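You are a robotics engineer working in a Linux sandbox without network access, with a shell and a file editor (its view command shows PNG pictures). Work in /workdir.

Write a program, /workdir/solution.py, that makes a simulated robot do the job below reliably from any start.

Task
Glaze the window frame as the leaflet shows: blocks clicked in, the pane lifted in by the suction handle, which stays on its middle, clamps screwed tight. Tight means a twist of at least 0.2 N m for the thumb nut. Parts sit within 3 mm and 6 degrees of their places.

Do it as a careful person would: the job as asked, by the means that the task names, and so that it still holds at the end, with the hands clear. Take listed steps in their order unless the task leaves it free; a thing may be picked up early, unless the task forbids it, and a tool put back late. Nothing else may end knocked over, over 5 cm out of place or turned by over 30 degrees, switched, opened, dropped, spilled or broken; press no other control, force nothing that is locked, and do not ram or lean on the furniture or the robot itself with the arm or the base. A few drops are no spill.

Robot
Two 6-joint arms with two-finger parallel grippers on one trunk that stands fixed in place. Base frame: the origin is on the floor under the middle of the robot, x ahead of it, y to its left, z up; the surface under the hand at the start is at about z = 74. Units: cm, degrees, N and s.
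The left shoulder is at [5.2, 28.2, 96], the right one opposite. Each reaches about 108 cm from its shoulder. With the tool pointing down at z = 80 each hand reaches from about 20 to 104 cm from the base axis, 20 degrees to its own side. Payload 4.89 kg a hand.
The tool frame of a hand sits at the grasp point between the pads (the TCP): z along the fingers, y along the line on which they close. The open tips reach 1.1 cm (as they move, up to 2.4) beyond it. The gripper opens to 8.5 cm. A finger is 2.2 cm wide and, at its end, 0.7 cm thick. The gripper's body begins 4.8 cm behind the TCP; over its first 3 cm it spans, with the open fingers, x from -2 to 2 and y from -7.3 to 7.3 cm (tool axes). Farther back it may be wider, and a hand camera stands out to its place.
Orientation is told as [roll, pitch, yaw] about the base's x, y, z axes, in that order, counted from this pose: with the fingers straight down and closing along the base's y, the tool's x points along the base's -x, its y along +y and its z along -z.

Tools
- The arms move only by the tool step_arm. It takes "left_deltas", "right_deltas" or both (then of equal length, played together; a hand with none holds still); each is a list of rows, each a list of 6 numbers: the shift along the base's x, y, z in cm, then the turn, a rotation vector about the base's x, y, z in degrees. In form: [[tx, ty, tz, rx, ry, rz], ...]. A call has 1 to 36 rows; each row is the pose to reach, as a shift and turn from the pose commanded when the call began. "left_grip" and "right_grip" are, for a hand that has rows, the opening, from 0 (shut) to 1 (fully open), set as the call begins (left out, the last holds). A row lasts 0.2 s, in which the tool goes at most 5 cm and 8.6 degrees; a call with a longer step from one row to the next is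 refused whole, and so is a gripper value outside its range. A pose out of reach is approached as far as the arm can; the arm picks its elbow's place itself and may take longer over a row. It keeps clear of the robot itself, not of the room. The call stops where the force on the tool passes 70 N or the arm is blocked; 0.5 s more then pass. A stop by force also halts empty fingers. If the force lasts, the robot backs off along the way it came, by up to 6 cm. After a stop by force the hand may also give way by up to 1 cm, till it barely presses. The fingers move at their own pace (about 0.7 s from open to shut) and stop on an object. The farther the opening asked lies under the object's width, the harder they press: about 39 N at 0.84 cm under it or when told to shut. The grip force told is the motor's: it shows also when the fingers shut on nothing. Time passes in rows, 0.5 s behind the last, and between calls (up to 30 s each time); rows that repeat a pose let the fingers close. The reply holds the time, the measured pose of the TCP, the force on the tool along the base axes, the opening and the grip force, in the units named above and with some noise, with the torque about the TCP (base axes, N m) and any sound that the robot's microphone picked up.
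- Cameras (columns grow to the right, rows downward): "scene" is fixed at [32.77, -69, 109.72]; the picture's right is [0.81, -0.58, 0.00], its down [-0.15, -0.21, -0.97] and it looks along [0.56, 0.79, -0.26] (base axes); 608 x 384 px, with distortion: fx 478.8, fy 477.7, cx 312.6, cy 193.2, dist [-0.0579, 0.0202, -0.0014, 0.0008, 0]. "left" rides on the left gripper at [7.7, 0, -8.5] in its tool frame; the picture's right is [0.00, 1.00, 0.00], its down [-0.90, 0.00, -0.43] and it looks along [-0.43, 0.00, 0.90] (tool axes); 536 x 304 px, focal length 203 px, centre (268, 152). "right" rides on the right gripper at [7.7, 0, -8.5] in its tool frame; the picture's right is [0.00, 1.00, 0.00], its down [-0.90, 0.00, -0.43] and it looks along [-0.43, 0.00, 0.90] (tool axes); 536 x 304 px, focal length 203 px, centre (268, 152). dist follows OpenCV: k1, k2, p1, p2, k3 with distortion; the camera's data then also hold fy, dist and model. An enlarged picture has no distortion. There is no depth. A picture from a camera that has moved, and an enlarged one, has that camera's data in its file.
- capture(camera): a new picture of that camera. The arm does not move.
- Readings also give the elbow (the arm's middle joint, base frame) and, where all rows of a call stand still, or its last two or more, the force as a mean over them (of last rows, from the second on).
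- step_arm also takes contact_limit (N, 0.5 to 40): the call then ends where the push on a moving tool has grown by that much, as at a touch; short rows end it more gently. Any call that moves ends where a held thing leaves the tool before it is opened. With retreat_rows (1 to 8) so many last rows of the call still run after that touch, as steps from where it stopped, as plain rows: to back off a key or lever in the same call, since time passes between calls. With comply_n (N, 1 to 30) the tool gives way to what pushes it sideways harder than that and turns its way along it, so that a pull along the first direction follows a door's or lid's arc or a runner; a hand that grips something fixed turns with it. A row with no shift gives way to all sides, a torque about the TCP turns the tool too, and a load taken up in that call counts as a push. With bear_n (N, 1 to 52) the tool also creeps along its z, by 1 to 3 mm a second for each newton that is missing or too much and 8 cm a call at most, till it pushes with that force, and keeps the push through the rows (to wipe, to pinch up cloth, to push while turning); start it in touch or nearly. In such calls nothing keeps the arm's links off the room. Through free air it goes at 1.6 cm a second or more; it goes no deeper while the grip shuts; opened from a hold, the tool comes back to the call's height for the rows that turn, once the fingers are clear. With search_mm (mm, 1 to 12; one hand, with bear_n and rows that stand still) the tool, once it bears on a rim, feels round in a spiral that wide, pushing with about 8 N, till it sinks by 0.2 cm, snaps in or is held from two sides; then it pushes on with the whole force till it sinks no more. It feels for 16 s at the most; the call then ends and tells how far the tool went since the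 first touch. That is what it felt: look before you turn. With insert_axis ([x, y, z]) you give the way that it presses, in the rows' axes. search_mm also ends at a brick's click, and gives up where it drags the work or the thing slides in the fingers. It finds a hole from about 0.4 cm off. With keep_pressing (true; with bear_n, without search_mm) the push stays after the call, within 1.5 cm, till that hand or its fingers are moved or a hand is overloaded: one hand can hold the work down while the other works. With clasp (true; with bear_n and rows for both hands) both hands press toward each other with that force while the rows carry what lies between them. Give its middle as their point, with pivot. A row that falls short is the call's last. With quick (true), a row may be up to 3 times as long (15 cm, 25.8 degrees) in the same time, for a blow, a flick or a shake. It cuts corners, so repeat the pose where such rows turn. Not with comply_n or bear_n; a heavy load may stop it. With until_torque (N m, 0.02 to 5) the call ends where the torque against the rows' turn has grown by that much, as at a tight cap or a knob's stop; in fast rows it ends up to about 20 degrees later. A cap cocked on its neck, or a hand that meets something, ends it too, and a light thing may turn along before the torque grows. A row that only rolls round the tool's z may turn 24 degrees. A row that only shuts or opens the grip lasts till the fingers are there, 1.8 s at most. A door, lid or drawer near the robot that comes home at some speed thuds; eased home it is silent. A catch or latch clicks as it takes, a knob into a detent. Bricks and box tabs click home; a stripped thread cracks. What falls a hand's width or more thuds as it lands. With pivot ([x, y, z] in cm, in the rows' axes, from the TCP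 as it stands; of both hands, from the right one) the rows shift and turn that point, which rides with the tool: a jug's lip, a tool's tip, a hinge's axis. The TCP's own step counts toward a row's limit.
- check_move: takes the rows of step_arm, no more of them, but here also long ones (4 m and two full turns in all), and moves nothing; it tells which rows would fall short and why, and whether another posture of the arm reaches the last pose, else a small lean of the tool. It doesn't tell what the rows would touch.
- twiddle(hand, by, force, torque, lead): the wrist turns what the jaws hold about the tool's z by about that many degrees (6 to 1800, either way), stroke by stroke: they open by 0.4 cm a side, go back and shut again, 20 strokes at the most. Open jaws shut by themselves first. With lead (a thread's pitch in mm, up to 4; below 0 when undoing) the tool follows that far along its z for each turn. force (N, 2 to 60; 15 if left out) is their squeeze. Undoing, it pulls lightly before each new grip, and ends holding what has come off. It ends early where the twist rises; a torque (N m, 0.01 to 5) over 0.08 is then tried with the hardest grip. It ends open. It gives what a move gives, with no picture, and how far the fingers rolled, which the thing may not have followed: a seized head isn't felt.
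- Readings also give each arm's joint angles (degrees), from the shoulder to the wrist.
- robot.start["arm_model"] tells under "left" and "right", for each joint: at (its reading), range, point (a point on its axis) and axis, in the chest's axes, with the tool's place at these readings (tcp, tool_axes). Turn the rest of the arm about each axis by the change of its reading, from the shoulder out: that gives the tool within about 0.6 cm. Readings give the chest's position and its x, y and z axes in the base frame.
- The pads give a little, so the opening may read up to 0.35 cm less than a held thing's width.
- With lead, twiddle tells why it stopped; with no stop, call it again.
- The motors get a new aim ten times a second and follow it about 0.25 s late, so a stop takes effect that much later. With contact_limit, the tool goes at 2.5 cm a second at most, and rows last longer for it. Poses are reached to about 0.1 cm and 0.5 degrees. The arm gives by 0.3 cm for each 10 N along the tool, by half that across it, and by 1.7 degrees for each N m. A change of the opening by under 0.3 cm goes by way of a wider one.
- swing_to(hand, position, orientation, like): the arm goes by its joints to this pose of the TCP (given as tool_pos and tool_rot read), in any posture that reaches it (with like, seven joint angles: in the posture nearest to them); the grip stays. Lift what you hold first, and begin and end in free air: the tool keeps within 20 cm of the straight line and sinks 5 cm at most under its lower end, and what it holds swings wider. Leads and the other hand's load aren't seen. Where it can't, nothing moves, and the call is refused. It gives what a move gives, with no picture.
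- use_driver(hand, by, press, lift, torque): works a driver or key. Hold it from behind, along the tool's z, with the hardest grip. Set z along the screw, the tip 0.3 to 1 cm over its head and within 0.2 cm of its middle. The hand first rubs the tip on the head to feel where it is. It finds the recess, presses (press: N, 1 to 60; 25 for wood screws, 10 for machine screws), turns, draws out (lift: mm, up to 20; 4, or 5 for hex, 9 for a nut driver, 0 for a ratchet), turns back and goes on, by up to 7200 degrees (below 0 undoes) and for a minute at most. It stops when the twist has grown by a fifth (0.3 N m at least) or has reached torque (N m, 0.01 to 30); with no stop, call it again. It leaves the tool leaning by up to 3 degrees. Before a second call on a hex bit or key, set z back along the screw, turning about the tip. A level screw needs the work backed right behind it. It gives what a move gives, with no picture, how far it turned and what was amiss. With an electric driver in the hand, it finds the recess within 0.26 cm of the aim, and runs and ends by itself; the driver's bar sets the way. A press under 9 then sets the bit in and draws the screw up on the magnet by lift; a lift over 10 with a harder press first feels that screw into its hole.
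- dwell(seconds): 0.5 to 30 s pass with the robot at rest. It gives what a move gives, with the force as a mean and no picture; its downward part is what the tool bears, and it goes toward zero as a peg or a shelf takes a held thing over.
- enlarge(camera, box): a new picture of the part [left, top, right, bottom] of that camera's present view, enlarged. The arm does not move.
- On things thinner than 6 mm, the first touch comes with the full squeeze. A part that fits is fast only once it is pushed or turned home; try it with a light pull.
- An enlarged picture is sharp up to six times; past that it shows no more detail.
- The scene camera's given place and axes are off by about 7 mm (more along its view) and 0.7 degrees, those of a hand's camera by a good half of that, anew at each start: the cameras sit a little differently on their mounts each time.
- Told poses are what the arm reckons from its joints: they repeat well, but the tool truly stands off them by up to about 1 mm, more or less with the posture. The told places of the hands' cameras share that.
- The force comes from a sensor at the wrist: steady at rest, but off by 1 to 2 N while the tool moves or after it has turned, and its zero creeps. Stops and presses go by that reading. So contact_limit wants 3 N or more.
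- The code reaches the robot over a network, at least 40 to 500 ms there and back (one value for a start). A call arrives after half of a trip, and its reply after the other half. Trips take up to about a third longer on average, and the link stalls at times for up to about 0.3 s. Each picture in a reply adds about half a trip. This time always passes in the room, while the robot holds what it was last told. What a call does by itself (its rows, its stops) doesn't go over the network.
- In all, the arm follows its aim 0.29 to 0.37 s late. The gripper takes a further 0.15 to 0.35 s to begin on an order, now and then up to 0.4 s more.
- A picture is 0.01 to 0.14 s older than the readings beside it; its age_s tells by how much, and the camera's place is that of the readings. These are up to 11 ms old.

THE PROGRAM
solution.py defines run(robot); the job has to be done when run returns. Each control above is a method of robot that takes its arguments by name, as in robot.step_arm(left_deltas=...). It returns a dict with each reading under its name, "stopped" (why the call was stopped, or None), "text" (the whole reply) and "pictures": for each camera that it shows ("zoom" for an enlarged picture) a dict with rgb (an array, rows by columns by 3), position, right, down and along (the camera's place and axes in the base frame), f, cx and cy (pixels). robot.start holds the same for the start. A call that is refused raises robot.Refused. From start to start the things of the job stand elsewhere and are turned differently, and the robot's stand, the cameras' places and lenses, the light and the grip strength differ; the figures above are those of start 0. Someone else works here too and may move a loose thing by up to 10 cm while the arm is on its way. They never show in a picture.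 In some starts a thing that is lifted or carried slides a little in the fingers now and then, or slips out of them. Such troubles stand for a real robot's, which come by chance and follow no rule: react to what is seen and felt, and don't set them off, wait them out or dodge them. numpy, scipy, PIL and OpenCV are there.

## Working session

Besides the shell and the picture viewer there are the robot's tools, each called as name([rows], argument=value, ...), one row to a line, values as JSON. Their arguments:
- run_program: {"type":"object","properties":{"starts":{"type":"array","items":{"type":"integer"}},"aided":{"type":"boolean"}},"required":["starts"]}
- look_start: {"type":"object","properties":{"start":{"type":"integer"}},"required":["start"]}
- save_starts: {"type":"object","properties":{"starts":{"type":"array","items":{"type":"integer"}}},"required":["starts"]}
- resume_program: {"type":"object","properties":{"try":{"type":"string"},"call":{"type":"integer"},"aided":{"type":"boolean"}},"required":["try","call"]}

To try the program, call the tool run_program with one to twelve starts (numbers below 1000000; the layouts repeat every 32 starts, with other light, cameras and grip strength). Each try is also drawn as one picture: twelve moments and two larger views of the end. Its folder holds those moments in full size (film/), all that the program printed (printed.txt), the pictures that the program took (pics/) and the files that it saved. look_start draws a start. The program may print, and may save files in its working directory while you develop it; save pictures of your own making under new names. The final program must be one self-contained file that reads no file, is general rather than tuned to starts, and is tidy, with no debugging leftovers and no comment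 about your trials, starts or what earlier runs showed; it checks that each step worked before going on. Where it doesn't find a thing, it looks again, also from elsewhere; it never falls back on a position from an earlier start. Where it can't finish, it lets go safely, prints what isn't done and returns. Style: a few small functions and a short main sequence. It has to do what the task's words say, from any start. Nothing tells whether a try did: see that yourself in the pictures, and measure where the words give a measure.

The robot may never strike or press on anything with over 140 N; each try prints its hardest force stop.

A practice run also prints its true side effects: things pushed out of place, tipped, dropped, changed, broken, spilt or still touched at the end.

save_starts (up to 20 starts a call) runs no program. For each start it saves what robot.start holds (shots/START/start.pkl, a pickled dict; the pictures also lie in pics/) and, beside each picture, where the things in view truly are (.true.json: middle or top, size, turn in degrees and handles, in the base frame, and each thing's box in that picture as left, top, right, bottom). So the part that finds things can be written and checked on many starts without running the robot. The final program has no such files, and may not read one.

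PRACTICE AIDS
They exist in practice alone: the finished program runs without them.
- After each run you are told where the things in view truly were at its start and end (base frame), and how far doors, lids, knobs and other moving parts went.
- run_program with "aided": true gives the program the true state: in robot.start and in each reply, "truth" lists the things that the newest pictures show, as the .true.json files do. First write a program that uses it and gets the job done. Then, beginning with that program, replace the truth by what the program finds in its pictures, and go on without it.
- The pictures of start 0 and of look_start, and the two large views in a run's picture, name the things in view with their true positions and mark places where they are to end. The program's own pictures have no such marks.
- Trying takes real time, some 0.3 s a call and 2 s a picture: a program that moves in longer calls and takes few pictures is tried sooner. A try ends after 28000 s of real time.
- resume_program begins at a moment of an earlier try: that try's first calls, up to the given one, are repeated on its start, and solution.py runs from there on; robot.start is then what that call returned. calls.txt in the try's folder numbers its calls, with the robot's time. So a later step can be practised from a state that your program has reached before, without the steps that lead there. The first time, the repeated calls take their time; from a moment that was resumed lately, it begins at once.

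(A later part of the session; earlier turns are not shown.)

View /workdir/runs/033_start17/film.png

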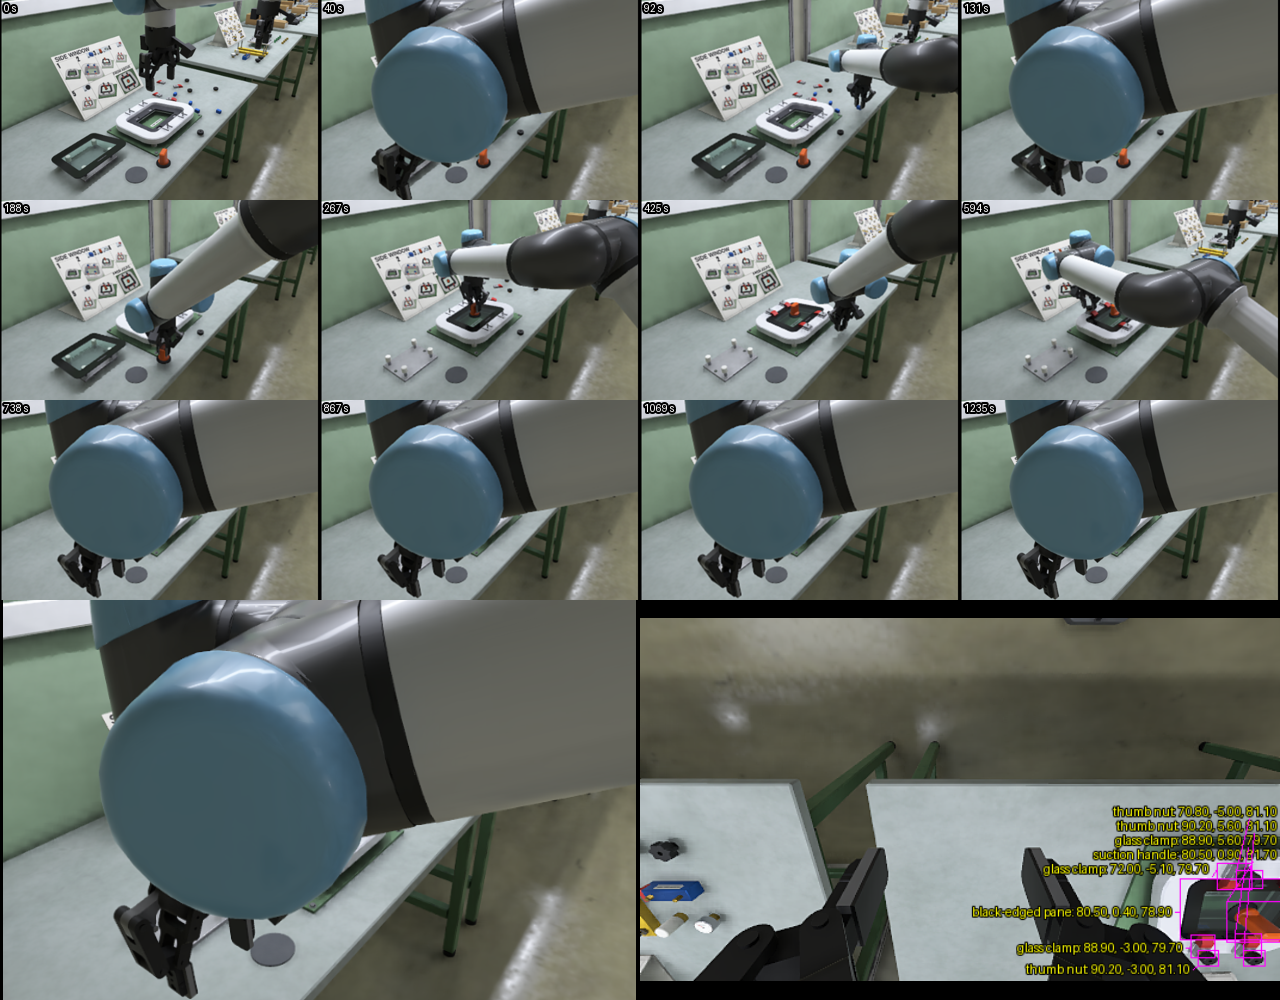

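View /workdir/runs/033_start26/film.png

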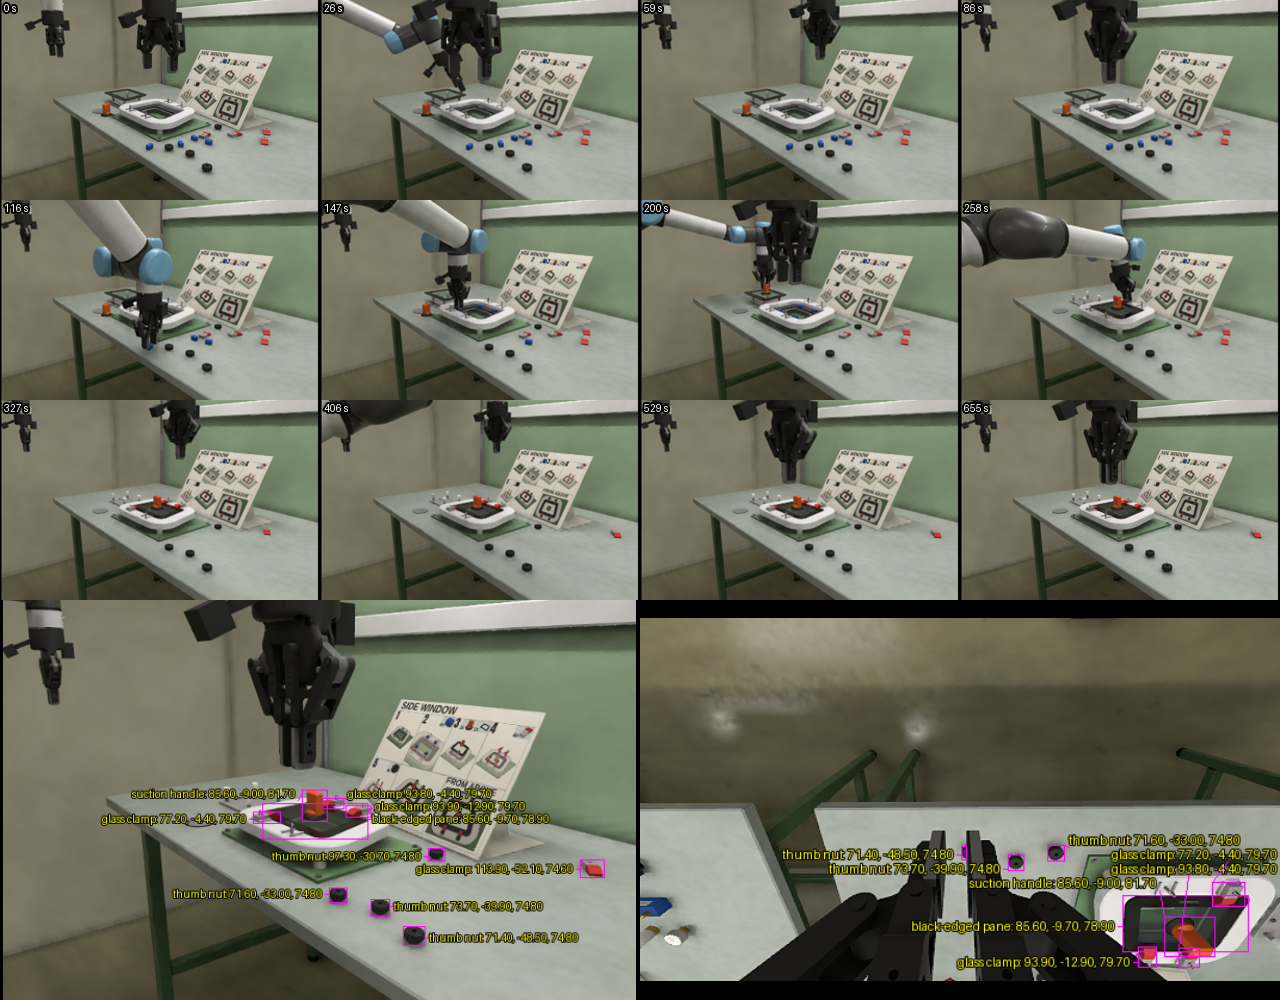

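```bash
cd /workdir && cat src/c_moving.py src/d_bench.py; cat runs/033_start26/printed.txt; ls runs/033_start17/film
```

```text
MAX_STRETCH = 81.4  # from the shoulder to the wrist, the elbow a little bent
CAMERA = (-7.7, 0, 8.5)  # in the hand
BALL = turned(*[(np.cos(a), np.sin(a)) for a in np.radians(np.arange(-80, 81, 20))])


def tip_reach(opening):
    """How far the fingertips stand beyond the TCP."""
    return np.sqrt(32.66 - (opening / 2 - 0.6) ** 2) - 3.295


def finger_sections(opening, side):
    """Cross-sections of a finger, from its tip up."""
    inner, back = opening / 2, np.arange(0, 9.1, 0.75)
    outer = np.interp(back, (0, 1.2, 3, 5.1, 9), (inner + 0.75, inner + 0.9, inner + 1.6, inner + 3.4, 7))
    half = np.interp(back, (0, 3, 5, 9), (1.1, 1.2, 1.6, 2.5))
    return [grid(np.linspace(-x, x, 5), (side * inner, side * y), [z - tip_reach(opening)])
            for x, y, z in zip(half, outer, back)]


@cache
def gripper_points(opening):
    """Points all over the gripper and its camera."""
    balls = ((-8.2, 9.6, 2.5), (4.2, 9.6, 2.3), (0, 11, 4.5), (0, 18, 5.5), (0, 24, 6.5))
    return np.vstack(finger_sections(opening, 1) + finger_sections(opening, -1)
                     + [BALL * radius + (x, 0, z) for x, z, radius in balls])


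class Hand:
    def __init__(self, robot, side):
        self.robot, self.side = robot, side
        self.sign = 1 if side == "left" else -1
        self.shoulder = np.add(robot.start["chest position"], robot.start["arm_model"][side]["point"][0])
        self.parking = pose(self.shoulder + (46, 8 * self.sign, 6))
        self.mount = np.eye(4)  # the camera's true pose in its told one
        self.bias = np.zeros(3)  # what makes this arm's readings agree with the other's
        self.part = self.held = None  # what it holds, and that part's pose in the hand
        self.sounds = ""
        self.note(robot.start)
        self.first_pose = self.aim = self.pose  # the aim is the pose last commanded

    def note(self, reply):
        self.pose = pose(reply[self.side + "_tool_pos"] + self.bias, *reply[self.side + "_tool_rot"][::-1])
        self.width, self.twist = reply[self.side + "_width"], reply[self.side + "_ft_torque"][2]
        self.sounds += str(reply.get("heard", ""))
        trace_reply(self, reply)  # DEV
        return reply.get("stopped")

    def step(self, poses, opening=None, **options):
        """Play these poses as rows; gives the reason for a stop, if any."""
        options[self.side + "_deltas"] = [change(self.aim, T).tolist() for T in poses]
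        if opening is not None:
            options[self.side + "_grip"] = min(float(opening) / 8.5, 1.0)
        stopped = self.note(self.robot.step_arm(**options))
        trace("  res", change(poses[-1], self.pose)) if not stopped else None  # DEV
        self.aim = self.pose if stopped or "bear_n" in options else poses[-1]
        if self.part and (self.width < 0.5 or "left the tool" in str(stopped)):
            lost, self.part = self.part, None
            raise Retry(f"the {lost.kind.name} slipped out of the fingers")
        return stopped

    def stay(self, rows=1, opening=None, **options):
        return self.step([self.aim] * rows, opening, **options)

    def arm(self, T):
        """At this pose: the arm's stretch, its bearing, the last joint's angle and the wrist's joints."""
        wrist = placed(T, (0, 0, 24.2))
        x, y, _ = wrist - self.shoulder
        bearing = np.arctan2(y, x) + self.sign * np.arcsin(13.4 / max(np.hypot(x, y), 14))
        aside = np.array([-np.sin(bearing), np.cos(bearing), 0])
        across = unit(aside @ T[:3, :2])
        second = wrist - 10 * (across[1] * T[:3, 0] - across[0] * T[:3, 1])
        first = second + 13.4 * self.sign * aside
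        roll = np.degrees(np.arctan2(*across))
        return norm(first - self.shoulder), np.degrees(bearing), roll, [second, first]

    def reaches(self, T):
        stretch, _, roll, _ = self.arm(T)
        return stretch < MAX_STRETCH - 0.4 and abs(roll) < 166

    def within_reach(self, T):
        for _ in range(3):
            back = unit((self.shoulder - at(T)) * (1, 1, 0))
            T = nudge(T, back * max(self.arm(T)[0] - MAX_STRETCH, 0))
        return T

    def points(self, T, opening):
        """Points all over the hand and the wrist at this pose."""
        joints = [BALL * 6.5 + joint for joint in self.arm(T)[3]]
        return np.vstack([placed(T, gripper_points(round(opening, 1)))] + joints)

    def unwound(self, T):
        """Place and angles, the yaw counted so that no turn passes the wrist's stop."""
        yaw, pitch, roll = angles(T)
        _, bearing, last_joint, _ = self.arm(T)
        return np.r_[at(T), bearing + last_joint + wrap(yaw - bearing - last_joint), pitch, roll]

    def path(self, start, end, pace, turn=8):
        a, b = self.unwound(start), self.unwound(end)
        count = int(max(norm((b - a)[:3]) / pace, norm((b - a)[3:]) / turn)) + 1
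        return [self.within_reach(pose(p[:3], *p[3:])) for p in np.linspace(a, b, count + 1)[1:]]

    def move(self, *stops, pace=4.0, **options):
        """Go through these poses at a pace in cm a row."""
        turn = 17 if options.get("quick") else 8
        path = [T for leg in pairwise((self.aim, *stops)) for T in self.path(*leg, pace, turn)]
        for i in range(0, len(path), 36):
            stopped = self.step(path[i:i + 36], **options)
            if stopped:
                return stopped
        return None

    def release(self):
        """Let go, and rise clear of what was held."""
        self.part = None
        self.stay(opening=self.width + 1.1)
        self.move(raised(self.pose, 3.5), pace=2)

    def view(self, picture):
        view = View(dict(picture, position=picture["position"] + self.bias), self.mount)
        for side in (-1, 1):
            for pair in pairwise(finger_sections(self.width - 0.3, side)):
                view.hide(placed(self.pose, np.vstack(pair)))
        return view

    def look(self, point=None, span=0):
        """A picture; given a point, enlarged to span so many cm round it."""
        view = View(self.robot.start["pictures"][self.side], self.mount)
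        view.camera = self.pose @ inv(self.first_pose) @ view.camera
        whole = np.array(view.rgb.shape[1::-1])
        share = 1 if point is None else max(span * view.scale(point) / whole[1], 1 / 12)
        if share > 0.45:
            return self.view(self.robot.capture(camera=self.side)["pictures"][self.side])
        middle = np.clip(view.project(point), share * whole, (1 - share) * whole)
        box = np.r_[middle - share * whole, middle + share * whole].round().astype(int).tolist()
        return self.view(self.robot.enlarge(camera=self.side, box=box)["pictures"]["zoom"])


# ---------------------------------------------------------------- the bench

@dataclass(eq=False)
class Part:
    kind: Kind
    pose: np.ndarray
    fitted: bool = False

    @property
    def middle(self):
        return placed(self.pose, self.kind.middle)

    @property
    def face(self):
        return placed(self.pose, self.kind.pieces[0])


class Relief:
    """A height map of the bench."""
    CELL, CORNER = 0.2, np.array([10, -100])

    def __init__(self, floor):
        self.heights = np.full((700, 1000), floor, np.float32)

    def add(self, corners):
        cells = (corners[:, :2] - self.CORNER)[:, ::-1] / self.CELL
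        cv2.fillConvexPoly(self.heights, np.int32(cells[hull(cells)] * 16), corners[:, 2].max(), shift=4)

    def under(self, points):
        cells = np.rint((points[..., :2] - self.CORNER) / self.CELL).astype(int)
        return self.heights[tuple(np.clip(cells, 0, np.subtract(self.heights.shape, 1)).T)]

    def gap(self, points):
        return np.min(points[:, 2] - self.under(points))


class Bench:
    """The hands, and what is known of the things on the table."""

    def __init__(self, robot):
        self.hands = self.left, self.right = Hand(robot, "left"), Hand(robot, "right")
        self.frame = self.stand = self.leaflet = None
        self.parts, self.faults = [], []
        self.stale = False  # whether something went wrong since the last survey
        self.mishaps = 0  # in this step; the more, the more the next try is varied
        self.counts = {BLOCK: 4, HANDLE: 1, PANE: 0, CLAMP: 4, NUT: 4}

    def loose(self, kind):
        return [part for part in self.parts if part.kind is kind and not part.fitted]

    def relief(self, margin, without=()):
        relief = Relief(self.frame[2, 3] + TABLE)
        for share in np.linspace(0, 1, 20):
            strip = grid((LEAFLET_TOP[0] * share - 1, 22), (-LEAFLET_HALF - 1, LEAFLET_HALF + 1),
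                         [LEAFLET_TOP[2] * share + 1])
            relief.add(placed(self.leaflet, strip))
        relief.add(placed(self.stand, band(0, -0.4)))
        solids = [grid((-12.8, 12.8), (-16.5, 16.5), [BOARD]), band(6.5, RIM), band(2.1), band(-1.2, BOARD)]
        for solid in solids + [placed(stud, turned((0.4, STUD_TOP))) for stud in STUDS]:
            relief.add(placed(self.frame, solid))
        fixed = relief.heights.copy()
        pieces = [placed(p.pose, piece) for p in self.parts if p not in without for piece in p.kind.pieces]
        for piece in sorted(pieces, key=lambda corners: corners[:, 2].max()):
            relief.add(piece)
        size = 2 * round(margin / relief.CELL) + 1
        disc = cv2.getStructuringElement(cv2.MORPH_ELLIPSE, (size, size))
        relief.heights = cv2.dilate(np.maximum(relief.heights, fixed), disc)
        return relief

    def travel(self, hand, goal, opening=None):
        """Park the other hand; then go over to the goal, no higher than what is in the way needs."""
        for other in self.hands:
            if other is not hand and goal is not hand.parking:
                self.park(other)
        relief, width = self.relief(1.5, [hand.part]), max(hand.width, opening or 0)
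        load = placed(hand.held, filled(hand.part.kind.corners)) if hand.part else np.zeros((1, 3))
        way = [hand.pose] + hand.path(hand.pose, goal, pace=2.5)
        gaps = [relief.gap(np.vstack([hand.points(T, width), placed(T, load)])) for T in way]
        z = maximum_filter1d([T[2, 3] + max(0.9 - gap, 0) for T, gap in zip(way, gaps)], 3 if hand.part else 7)
        z = np.minimum(np.maximum.accumulate(z), np.maximum.accumulate(z[::-1])[::-1])
        way = [raised(T, height - T[2, 3]) for T, height in zip(way, z)]
        stopped = hand.move(way[0], *way[::1 if hand.part else 2], way[-1], way[-1], goal,
                            pace=3 if hand.part else 6, opening=opening, quick=not hand.part)
        hand.aim = hand.pose  # so that the next move makes up for what this one missed
        if stopped:
            raise Retry(stopped)

    def park(self, hand):
        if norm(at(hand.pose) - at(hand.parking)) > 3:
            self.travel(hand, hand.parking)


def overview(bench):
    """Find the frame, the pane and the leaflet roughly, from high up."""
    bench.right.move(bench.right.parking, quick=True)
    for x, y, pitch in ((68, 18, -20), (62, 0, -15), (62, 35, -15), (75, 15, -25)):
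        bench.left.move(pose((x, y, NOMINAL_TABLE + 32), 0, pitch), opening=0, quick=True)
        view = bench.left.look()
        frame, frame_score = find_ring(view, NOMINAL_TABLE - TABLE + RIM / 2, FRAME_BANDS)
        stand, pane_score = find_ring(view, NOMINAL_TABLE - TABLE + STAND, PANE_BANDS, at(frame))
        trace("overview", at(frame), frame_score, at(stand), pane_score)  # DEV
        if min(frame_score, pane_score) > 0.6:
            bench.frame, bench.stand = raised(frame, -RIM / 2), stand
            bench.left.move(pose(at(bench.frame) + (-12, 8, 28), 0, -60), quick=True)
            bench.leaflet = find_leaflet(bench.left.look(), bench.frame)
            trace("leaflet", at(bench.leaflet) - at(bench.frame), angles(bench.leaflet))  # DEV
            bench.parts.append(Part(GLASS, stand @ PANE_MIDDLE))
            return
    raise Stuck("the frame and the pane were not found")


def gauge(bench, hand):
    """Feel the frame's height, then measure the frame and the camera's mount from several sides."""
    rim = pose(placed(bench.frame, (-9.8, 0.3, RIM + tip_reach(0))))
    bench.travel(hand, raised(rim, 2), opening=0)
    if not hand.move(raised(rim, -2), pace=0.2, contact_limit=4):
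        raise Retry("the frame was not felt")
    frame, views = raised(bench.frame, hand.pose[2, 3] - rim[2, 3]), []
    for yaw, pitch, spot in ((-90, 0, (0, 0, 11)), (0, 0, (-4, -6, 10)), (0, 0, (2, 6, 16)),
                             (0, -25, (-8, 0, 11)), (90, 0, (0, 0, 11))):
        bench.travel(hand, pose(at(frame), yaw - 20 * hand.sign) @ pose(spot, 0, pitch), opening=8.5)
        views.append(hand.look())
    frame, hand.mount = calibrate(views, frame)
    share = np.mean([agreement(view, frame, frame_edges) for view in views])
    trace("gauge", hand.side, at(frame), angles(frame), change(np.eye(4), hand.mount), share)  # DEV
    if share < 0.55:
        raise Retry("the frame was not seen clearly")
    if hand is bench.left:
        bench.frame = frame
    else:
        hand.bias = at(bench.frame) - at(frame)
        bench.frame = nudge(bench.frame, 0, change(bench.frame, frame)[3:] / 2)
    return True


def sightings(bench, view, kind, known, middle, half):
    """For each thing in a region that may be a part of this kind, but none of those known: where it may lie."""
    relief = bench.relief(0, [part for part in bench.parts if not part.fitted and part.kind is not GLASS])
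    view.hide(placed(bench.leaflet, extruded(LEAFLET_HALF, (0, 0), LEAFLET_TOP[::2])))
    for part in known:
        if part.kind.shades[0] is kind.shades[0]:
            view.hide(part.face)
    pixels = chain(blobs(view, kind, middle[2]), discs(view, middle, half) if kind is NUT else ())
    for pixel in filter(view.shows, pixels):
        spots = []
        for floor in bench.frame[2, 3] + FLOORS:
            point = view.onto(pixel, floor + kind.centre[2])
            ground = relief.under(point + turned((0.3, 0), (1.3, 0))) - floor
            if np.all(abs(point - middle)[:2] < half) and (min(abs(ground)) < 0.35 or kind is PANE):
                spots.append((point, floor, np.mean(0.1 * (ground < -0.35) + 0.3 * (ground > 0.35))))
        if spots:
            yield spots


def inspect(bench, hand, kind, point, part=None):
    """The pose of this part, or of a new one, near the point, from an enlarged picture; or None."""
    view = hand.look(point, kind.span)
    seen = sightings(bench, view, kind, [other for other in bench.parts if other is not part], point, (9, 9))
    spots = min(seen, key=lambda spots: norm(view.project(spots[0][0]) - view.project(point)), default=[])
    pocket = min((bench.frame @ pocket for pocket in POCKETS), key=lambda T: norm(at(T) - point))
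    if kind is BLOCK and norm(at(pocket) - point) < 4:
        T, share = best_fit(view, SUNK_BLOCK, pocket)
        trace("pocket", share)  # DEV
        if share > 0.8:
            return T
    return identify(view, kind, spots, [part.pose] if part else [])


def survey(bench, wanted):
    """Find the loose parts anew, from one lookout after another till none is missing."""
    bench.parts = [part for part in bench.parts if part.fitted or part.kind is GLASS]
    left, right = bench.hands
    lookouts = [(right, -12, -25, 0), (right, -12, -25, -32), (left, -12, 20, 0), (left, -2, 0, -10),
                (left, -2, 28, -25), (right, 6, -6, 0), (right, 2, -12, -30), (right, -2, -36, -20),
                (right, -16, -40, 0), (right, -16, -5, 0)]
    if bench.mishaps > 1:
        shuffle(lookouts)
    for hand, x, y, pitch in lookouts:
        missing = [kind for kind, count in bench.counts.items()
                   if sum(part.kind is kind for part in bench.parts) < count]
        if not missing:
            break
        bench.travel(hand, pose(at(bench.frame) + (x, y, 26), 0, pitch), opening=0)
        view = hand.look()
        for kind in missing:
            for spots in sightings(bench, view, kind, bench.parts, at(bench.frame), (36, 64)):
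                T = inspect(bench, hand, kind, spots[0][0])
                if T is not None:
                    bench.parts.append(Part(kind, T))
                    view.hide(bench.parts[-1].face)
    if not bench.loose(wanted):
        raise Stuck(f"no {wanted.name} was found")
    bench.stale = False


# ---------------------------------------------------------------- planning

Beginning this step anew: the fingers did not get hold of the glass clamp
Beginning this step anew: the glass clamp is not where it was
Beginning this step anew: no glass clamp is within reach
Beginning this step anew: no glass clamp is within reach
Beginning this step anew: no glass clamp is within reach
Beginning this step anew: no glass clamp is within reach
Beginning this step anew: no glass clamp is within reach
Beginning this step anew: no glass clamp is within reach
Beginning this step anew: no glass clamp is within reach
Beginning this step anew: no glass clamp is within reach
Beginning this step anew: no glass clamp is within reach
Beginning this step anew: no glass clamp is within reach
Beginning this step anew: no glass clamp is within reach
Beginning this step anew: no glass clamp is within reach
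Beginning this step anew: no glass clamp is within reach
Beginning this step anew: no glass clamp is within reach
Stopped: a step failed time and again. Not fitted: glass clamp, thumb nut, thumb nut, thumb nut, thumb nut.
00_0s.png
01_40s.png
02_92s.png
03_131s.png
04_188s.png
05_267s.png
06_425s.png
07_594s.png
08_738s.png
09_867s.png
10_1069s.png
11_1235s.png
```

```bash
cd /workdir && ls runs/033_start17/pics/*.png | tail -16; grep -n "" runs/033_start26/calls.txt | sed -n '1,3p'; awk '{print}' runs/033_start26/calls.txt | cut -c1-150 | awk -F'[ ]+' 'NR>195 && NR<275'; ls runs/033_start26/pics/*.png | wc -l; cat dev/mont.py
```

```text
runs/033_start17/pics/239_zoom.png
runs/033_start17/pics/241_zoom.png
runs/033_start17/pics/246_zoom.png
runs/033_start17/pics/252_zoom.png
runs/033_start17/pics/255_zoom.png
runs/033_start17/pics/261_zoom.png
runs/033_start17/pics/359_zoom.png
runs/033_start17/pics/362_zoom.png
runs/033_start17/pics/368_zoom.png
runs/033_start17/pics/460_zoom.png
runs/033_start17/pics/462_zoom.png
runs/033_start17/pics/467_zoom.png
runs/033_start17/pics/521_zoom.png
runs/033_start17/pics/523_zoom.png
runs/033_start17/pics/528_zoom.png
runs/033_start17/pics/586_zoom.png
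1:1 1.6 s step_arm
2:2 3.2 s step_arm
3:3 3.3 s capture
196 360.2 s enlarge
197 363.5 s step_arm
198 363.6 s capture
199 364.5 s enlarge
200 365.2 s enlarge
201 365.9 s enlarge
202 366.8 s enlarge
203 370.4 s step_arm
204 370.5 s capture
205 371.4 s enlarge
206 372.1 s enlarge
207 372.8 s enlarge
208 376.2 s step_arm
209 376.3 s capture
210 376.6 s enlarge
211 378.6 s enlarge
212 379.3 s enlarge
213 379.6 s enlarge
214 383.4 s step_arm
215 383.6 s capture
216 383.8 s enlarge
217 385.9 s enlarge
218 389.4 s step_arm
219 389.6 s capture
220 390.5 s enlarge
221 390.8 s enlarge
222 393.8 s step_arm
223 393.9 s capture
224 394.8 s enlarge
225 395.4 s enlarge
226 396.1 s enlarge
227 399.9 s step_arm
228 400.0 s capture
229 400.2 s enlarge
230 402.3 s enlarge
231 405.9 s step_arm
232 406.0 s capture
233 406.9 s enlarge
234 409.9 s step_arm
235 410.0 s capture
236 410.8 s enlarge
237 411.4 s enlarge
238 412.1 s enlarge
239 416.0 s step_arm
240 416.2 s capture
241 416.4 s enlarge
242 418.1 s enlarge
243 421.1 s step_arm
244 421.2 s capture
245 422.1 s enlarge
246 425.0 s step_arm
247 429.6 s step_arm
248 429.8 s capture
249 430.8 s enlarge
250 431.6 s enlarge
251 431.8 s enlarge
252 436.9 s step_arm
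253 439.7 s step_arm
254 439.9 s capture
255 440.7 s enlarge
256 441.4 s enlarge
257 442.2 s enlarge
258 445.9 s step_arm
259 446.0 s capture
260 446.3 s enlarge
261 448.3 s enlarge
262 448.5 s enlarge
263 449.1 s enlarge
264 452.9 s step_arm
265 456.5 s step_arm
266 456.6 s capture
267 457.5 s enlarge
268 458.2 s enlarge
269 458.8 s enlarge
270 463.0 s step_arm
271 466.9 s step_arm
272 467.0 s capture
273 467.8 s enlarge
274 468.0 s enlarge
216
import sys, numpy as np
from PIL import Image
def mont(files, out, cols, scale=1.0):
    ims=[Image.open(f).convert('RGB') if isinstance(f,str) else Image.fromarray(f) for f in files]
    ims=[i.resize((int(i.width*scale),int(i.height*scale)),Image.LANCZOS) for i in ims]
    w=max(i.width for i in ims);h=max(i.height for i in ims)
    rows=(len(ims)+cols-1)//cols
    M=Image.new('RGB',(w*cols,h*rows))
    for k,i in enumerate(ims): M.paste(i,((k%cols)*w,(k//cols)*h))
    M.save(out)
if __name__=='__main__':
    mont(sys.argv[4:],sys.argv[1],int(sys.argv[2]),float(sys.argv[3]))
```

```bash
cd /workdir && sed -n '160,196p' runs/033_start26/calls.txt | tr '\n' ';'; echo; ls runs/033_start26/pics/*.png | xargs -n1 basename | tr '\n' ' ' | cut -c1-2600; P=runs/033_start17/pics; python dev/mont.py /tmp/m17.png 3 0.75 $P/261_zoom.png $P/359_zoom.png $P/460_zoom.png $P/521_zoom.png $P/528_zoom.png $P/586_zoom.png
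```

```text
160 309.6 s step_arm;161 310.8 s step_arm;162 311.0 s enlarge;163 315.3 s step_arm;164 315.4 s enlarge;165 319.3 s step_arm;166 320.7 s step_arm;167 322.1 s step_arm;168 323.3 s step_arm;169 326.8 s step_arm;170 326.9 s capture;171 327.8 s enlarge;172 328.4 s enlarge;173 329.1 s enlarge;174 331.9 s step_arm;175 332.1 s capture;176 332.3 s enlarge;177 334.4 s enlarge;178 339.2 s step_arm;179 339.3 s enlarge;180 340.9 s step_arm;181 342.1 s step_arm;182 345.9 s step_arm;183 346.1 s capture;184 346.9 s enlarge;185 347.5 s enlarge;186 348.1 s enlarge;187 348.8 s enlarge;188 349.1 s enlarge;189 352.2 s step_arm;190 352.4 s capture;191 352.6 s enlarge;192 357.6 s step_arm;193 357.7 s capture;194 357.9 s enlarge;195 360.0 s enlarge;196 360.2 s enlarge;
000_left.png 000_right.png 000_scene.png 003_left.png 006_left.png 011_left.png 014_left.png 016_left.png 019_left.png 021_left.png 028_right.png 031_right.png 033_right.png 036_right.png 038_right.png 041_right.png 042_zoom.png 043_zoom.png 044_zoom.png 045_zoom.png 046_zoom.png 047_zoom.png 048_zoom.png 050_zoom.png 051_zoom.png 053_right.png 054_zoom.png 055_zoom.png 057_zoom.png 061_left.png 062_zoom.png 066_zoom.png 073_zoom.png 079_zoom.png 081_zoom.png 088_zoom.png 094_zoom.png 096_zoom.png 102_zoom.png 108_zoom.png 111_zoom.png 117_zoom.png 122_zoom.png 126_zoom.png 132_left.png 133_zoom.png 139_zoom.png 141_left.png 147_left.png 153_left.png 156_zoom.png 162_zoom.png 168_zoom.png 170_zoom.png 176_zoom.png 181_zoom.png 184_zoom.png 189_zoom.png 195_zoom.png 197_zoom.png 204_right.png 205_zoom.png 206_zoom.png 207_zoom.png 209_right.png 210_zoom.png 211_zoom.png 213_zoom.png 218_right.png 219_zoom.png 220_zoom.png 221_zoom.png 222_zoom.png 223_zoom.png 225_right.png 226_zoom.png 228_right.png 229_zoom.png 230_zoom.png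 231_zoom.png 233_right.png 234_zoom.png 236_zoom.png 237_zoom.png 238_zoom.png 240_right.png 241_zoom.png 242_zoom.png 243_zoom.png 245_right.png 246_zoom.png 247_zoom.png 248_zoom.png 249_zoom.png 251_right.png 252_zoom.png 254_zoom.png 256_right.png 257_zoom.png 258_zoom.png 260_right.png 261_zoom.png 262_zoom.png 263_zoom.png 265_right.png 266_zoom.png 267_zoom.png 270_right.png 271_zoom.png 273_right.png 274_zoom.png 275_zoom.png 276_zoom.png 278_right.png 279_zoom.png 280_zoom.png 282_right.png 283_zoom.png 287_left.png 288_zoom.png 289_zoom.png 290_zoom.png 293_right.png 294_zoom.png 295_zoom.png 296_zoom.png 298_right.png 299_zoom.png 300_zoom.png 301_zoom.png 302_zoom.png 306_left.png 307_zoom.png 308_zoom.png 309_zoom.png 312_right.png 313_zoom.png 314_zoom.png 316_right.png 317_zoom.png 318_zoom.png 320_right.png 321_zoom.png 323_zoom.png 324_zoom.png 326_right.png 327_zoom.png 328_zoom.png 329_zoom.png 332_left.png 335_right.png 336_zoom.png 339_right.png 340_zoom.png 341_zoom.png 342_zoom.png 343_zoom.png 344_zoom.png 346_right.png 347_zoom.png 349_right.png 350_zoom.png 351_zoom.png 352_zoom.png 353_zoom.png 354_zoom.png 357_left.png 358_zoom.png 362_right.png 363_zoom.png 364_zoom.png 365_zoom.png 368_left.png 369_zoom.png 370_zoom.png 373_right.png 374_zoom.png 375_zoom.png 376_zoom.png 379_right.png 380_zoom.png 381_zoom.png 384_left.png 385_zoom.png 386_zoom.png 388_left.png 389_zoom.png 390_zoom.png 393_right.png 394_zoom.png 396_right.png 397_zoom.png 401_left.png 402_zoom.png 403_zoom.png 404_zoom.png 405_zoom.png
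```

View /tmp/m17.png

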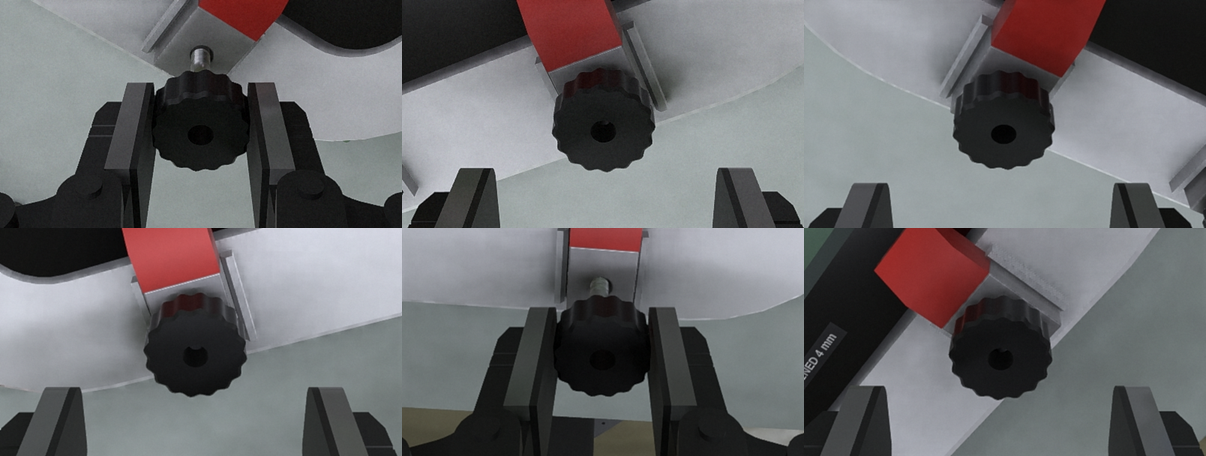

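```bash
cd /workdir && P=runs/033_start26/pics; python dev/mont.py /tmp/m26.png 3 0.8 $P/053_right.png $P/197_zoom.png $P/204_right.png $P/209_right.png $P/210_zoom.png $P/213_zoom.png $P/225_right.png $P/228_right.png $P/229_zoom.png; cat src/a_geometry.py | sed -n '1,400p' | grep -n "CLAMP\|NUT\b\|class Kind" 
```

```text
150:class Kind:
178:CLAMP = Kind("glass clamp",
184:NUT = Kind("thumb nut",
```

View /tmp/m26.png

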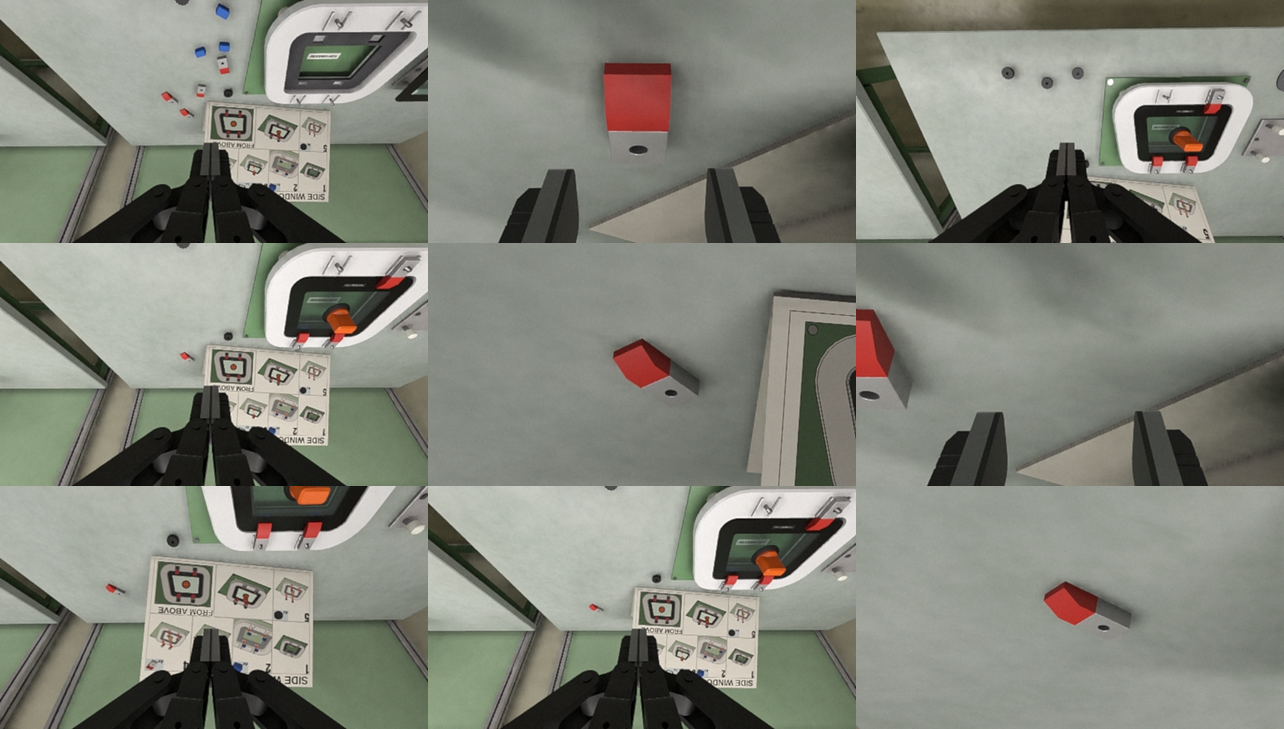

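```bash
cd /workdir && cp solution.py dev/final_033.py && cat dev/build.sh dev/tr.sh && sed -n '145,205p' src/a_geometry.py && ls dev && cat dev/spy.py 2>/dev/null | head -120
```

```text
cd /workdir
if [ "$1" = final ]; then cat src/[a-f]_*.py | grep -v '# DEV' > solution.py; else cat src/[a-f]_*.py dev/spy.py $1 > solution.py; fi
cat src/[a-f]_*.py dev/spy.py > dev/sol.py
python3 -c "import solution" && wc -l solution.py
sed -e 's/; the commanded pose.*//' -e 's/stopped in row/ST/' -e 's/(right hand)//; s/(left hand)//' -e 's/pivot=\[[^]]*\]//' -e 's/insert_axis=\[[^]]*\]//' -e 's/the force on the tool changed by as much as was asked/CONTACT/' -e 's/the [a-z]* tool went since the first touch/went/' -e 's/it sank and bears again, or is held from two sides/SANK/' -e 's/until_torque/ut/' -e 's/, /,/g' runs/$1/trace.txt
        return outline(PANE_CORNERS, radius, (0, 1))[0] + (0, 0, z)
    return np.c_[PANE_CORNERS + radius * MITRES, np.full(4, z)]


@dataclass(eq=False)
class Kind:
    """A sort of part. Its origin lies in its foot, on the axis that it is fitted along."""
    name: str
    pieces: list  # convex solids; it is found by the first one's colour, and gripped across its y
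    shades: list  # of their outlines
    period: float  # it is the same after this turn about z
    grip: tuple  # where the fingertips hold it for fitting
    entry: float  # how far it sinks into its place
    home: float  # how far over its place it may come to rest
    push: float  # the force that seats it
    lies: tuple = (pose(),)  # the ways it can rest, upright first
    stroke: tuple = (0,)  # the turns that it is given in its place
    holes: tuple = ()  # outlines and their shades, seen from the side that they lie on

    def __post_init__(self):
        self.corners = np.vstack(self.pieces)
        self.size = np.ptp(self.corners, axis=0)
        self.middle = self.corners.min(0) + self.size / 2
        self.centre = self.pieces[0].mean(0)  # of its coloured piece
        self.span = 1.5 + 0.6 * self.size.max()  # of a picture that shows it whole


BLOCK = Kind("setting block",
             [bevelled((0.62, 1.02, 0.07, 0), (0.69, 1.09, 0.14, 0.07), (0.69, 1.09, 0.14, 1.45),
                       (0.54, 0.94, 0.05, 1.6))],
             [BLUE], period=180, grip=(0, 0, 0.9), entry=-POCKET, home=0.3, push=12,
             lies=(pose(), pose(pitch=90), pose(roll=90)))
SUNK_BLOCK = replace(BLOCK, pieces=[BLOCK.corners.clip((-9, -9, -POCKET))])  # what shows of it in a pocket
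CLAMP = Kind("glass clamp",
             [extruded(1.1, (-1.4, 0), (-1.4, 1.2), (-2.59, 1.2), (-3.78, 0.51), (-3.78, 0)),
              extruded(1.1, (-1.4, 0), (-1.4, 1.2), (1.22, 1.2), (1.22, 0))],
             [RED, None], period=360, grip=(-0.55, 0, 0.45), entry=STUD_TOP - RIM, home=0.6, push=6,
             lies=(pose(), pose(roll=90), pose(roll=-90), pose(roll=180)),
             holes=((turned((0.36, 1.2)), DARK), (turned((0.36, 0)), DARK)))
NUT = Kind("thumb nut",
           [turned((1.31, 0.6), (1.31, 1.5), (1.22, 1.6)), turned((0.8, 0), (0.8, 0.6))],
           [GREY, None], period=1, grip=(0, 0, 0.45), entry=STUD_TOP - NUT_SEAT, home=0.75, push=5,
           lies=(pose(), pose(pitch=90), pose(pitch=180)), stroke=(0, -30, -60, -90),
           holes=((turned((0.32, 1.6)), DARK), (turned((0.32, 0)), DARK)))
HANDLE = Kind("suction handle",
              [bevelled((1.7, 0.9, 0.25, 1), (1.7, 0.9, 0.25, 4.9), (1.45, 0.65, 0.15, 5.2)),
               turned((1.8, 0.7), (1.8, 1), (1.5, 1.3)), turned((2.5, 0), (2.5, 0.2), (1.8, 0.7))],
              [RED, RED, GREY], period=180, grip=(0, 0, 2.1), entry=0, home=0.5, push=8,
              lies=(pose(), pose(roll=108)))
SLAB = placed(inv(PANE_MIDDLE), np.vstack([band(2), band(2, -0.4)]))
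WINDOW = placed(inv(PANE_MIDDLE), band(-0.6))
GLASS = Kind("bare pane", [SLAB], [DARK], period=360, grip=(), entry=0, home=0, push=0,
             holes=((WINDOW, LIGHT),))
PANE = Kind("pane", HANDLE.pieces + [WINDOW, SLAB], HANDLE.shades + [LIGHT, None],
            period=360, grip=HANDLE.grip, entry=0.4, home=0.2, push=8)


# ---------------------------------------------------------------- seeing

base.py
build.sh
collect.py
e20.py
e21.py
e22.py
ed.py
fall.py
final_033.py
fit0.py
ld.py
mont.py
pv.py
sol.py
spy.py
stats.py
t1.py
t10.py
t11.py
t12.py
t13.py
t14.py
t15.py
t2.py
t20.py
t21.py
t22.py
t23.py
t24.py
t25.py
t26.py
t3.py
t30.py
t31.py
t32.py
t33.py
t34.py
t35.py
t36.py
t37.py
t38.py
t39.py
t4.py
t5.py
t6.py
t7.py
t8.py
t9.py
tq.py
tr.sh
x_drop.py
x_fall.py
x_leaf.py
x_rake.py


# DEV tail
import pickle, time, sys
np.set_printoptions(precision=2, suppress=True, linewidth=200, legacy='1.25')
SPY = {'truth': None, 'clock': 0, 'log': None, 'n': 0, 'calls': 0}
def trace(*a):
    line = f"[{SPY['clock']:.0f}s c{SPY['calls']} p{SPY['n']}] " + ' '.join(str(np.round(x, 2)) if isinstance(x, (float, np.ndarray, np.floating)) else str(x) for x in a)
    if SPY['log']: SPY['log'].write(line + '\n'); SPY['log'].flush()
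    elif SPY.get('echo'): print(line)
STD = ('clock', 'left_', 'right_', 'chest', 'left joints', 'right joints')
def trace_reply(h, r):
    SPY['clock'] = r.get('clock', 0); s = h.side
    extra = ' | '.join(l for l in r.get('text', '').split('\n') if not l.startswith(STD))[:260]
    trace('  .', s[0], r[s + '_tool_pos'], r[s + '_tool_rot'], 'F', r[s + '_contact_force'], 'T', r[s + '_ft_torque'], 'w', r[s + '_width'], r[s + '_finger_force'], SPY.get('opts', ''), extra)
def trace_truth(tag, kind, T):
    L = [t for t in SPY['truth'] or [] if kind.name in t['name']]
    if not L: return
    mid = placed(T, kind.middle) if kind is not PANE else placed(T @ inv(PANE_MIDDLE), (0, .3, -.2))
    t = min(L, key=lambda t: norm(t['centre'] - mid))
    dy = wrap(angles(T)[0] - t['yaw'] + {HANDLE: 0, PANE: 180}.get(kind, 90), kind.period)
    trace('  TRUTH', tag, kind.name, 'est-true', mid - t['centre'], 'dyaw', dy, 'tilt est/true', tilt(T), t['tilt'], t['centre'])
class Spy:
    def __init__(s, robot):
        s.r = robot; s.start = robot.start; s.Refused = robot.Refused
        SPY['log'] = open('trace.txt', 'w'); s.f = open('views.pkl', 'wb')
        old = Hand.view
        def view(h, pic):
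            v = old(h, pic)
            pickle.dump(dict(v.__dict__, rgb=pic['rgb'], view=1, hand=h.pose, side=h.side, held=h.held, width=h.width, truth=SPY['truth']), s.f); s.f.flush()
            return v
        Hand.view = view
    def step_arm(s, **k):
        SPY['calls'] += 1
        SPY['opts'] = ' '.join(f'{a}={np.round(b, 2)}' if 'deltas' not in a else f'n={len(b)}' for a, b in k.items() if not isinstance(b, bool))
        return s.r.step_arm(**k)
    def pic(s, r):
        SPY['calls'] += 1; SPY['n'] += 1; SPY['truth'] = r.get('truth'); return r
    def capture(s, **k): return s.pic(s.r.capture(**k))
    def enlarge(s, **k): return s.pic(s.r.enlarge(**k))
    def done(s, bench): print('clock', SPY['clock'], 'calls', SPY['calls'], 'pics', SPY['n'], 'cpu', round(time.process_time()))
def inject(robot, probs):
    """Practice only: let parts go at random moments of a carry."""
    rng = np.random.default_rng(int(abs(sum(robot.start['left_tool_pos']) * 1000)) + SEED)
    old = Hand.step
    def step(h, poses, opening=None, **o):
        if h.part and o == {'quick': False} and len(poses) > 5 and not getattr(inject, 'last', 0) and rng.random() < probs.get(h.part.kind.name, 0):
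            k = int(rng.integers(1, len(poses) - 1)); name = h.part.kind.name
            s = old(h, poses[:k])
            if s: return s
            old(h, (poses[k:] + [poses[-1]] * 5)[:5], opening=h.width + 0.5)
            h.part = None; old(h, [h.aim], opening=0); trace('INJECT', name, k, len(poses), at(h.pose)); inject.last = 1
            return 'INJECTED: the held thing left the tool'
        if 'contact_limit' in o and h.part and o['contact_limit'] > 4: inject.last = 0
        return old(h, poses, opening, **o)
    Hand.step = step
SEED = 0
```

```bash
cd /workdir && sh dev/build.sh
```

```text
1263 solution.py
```

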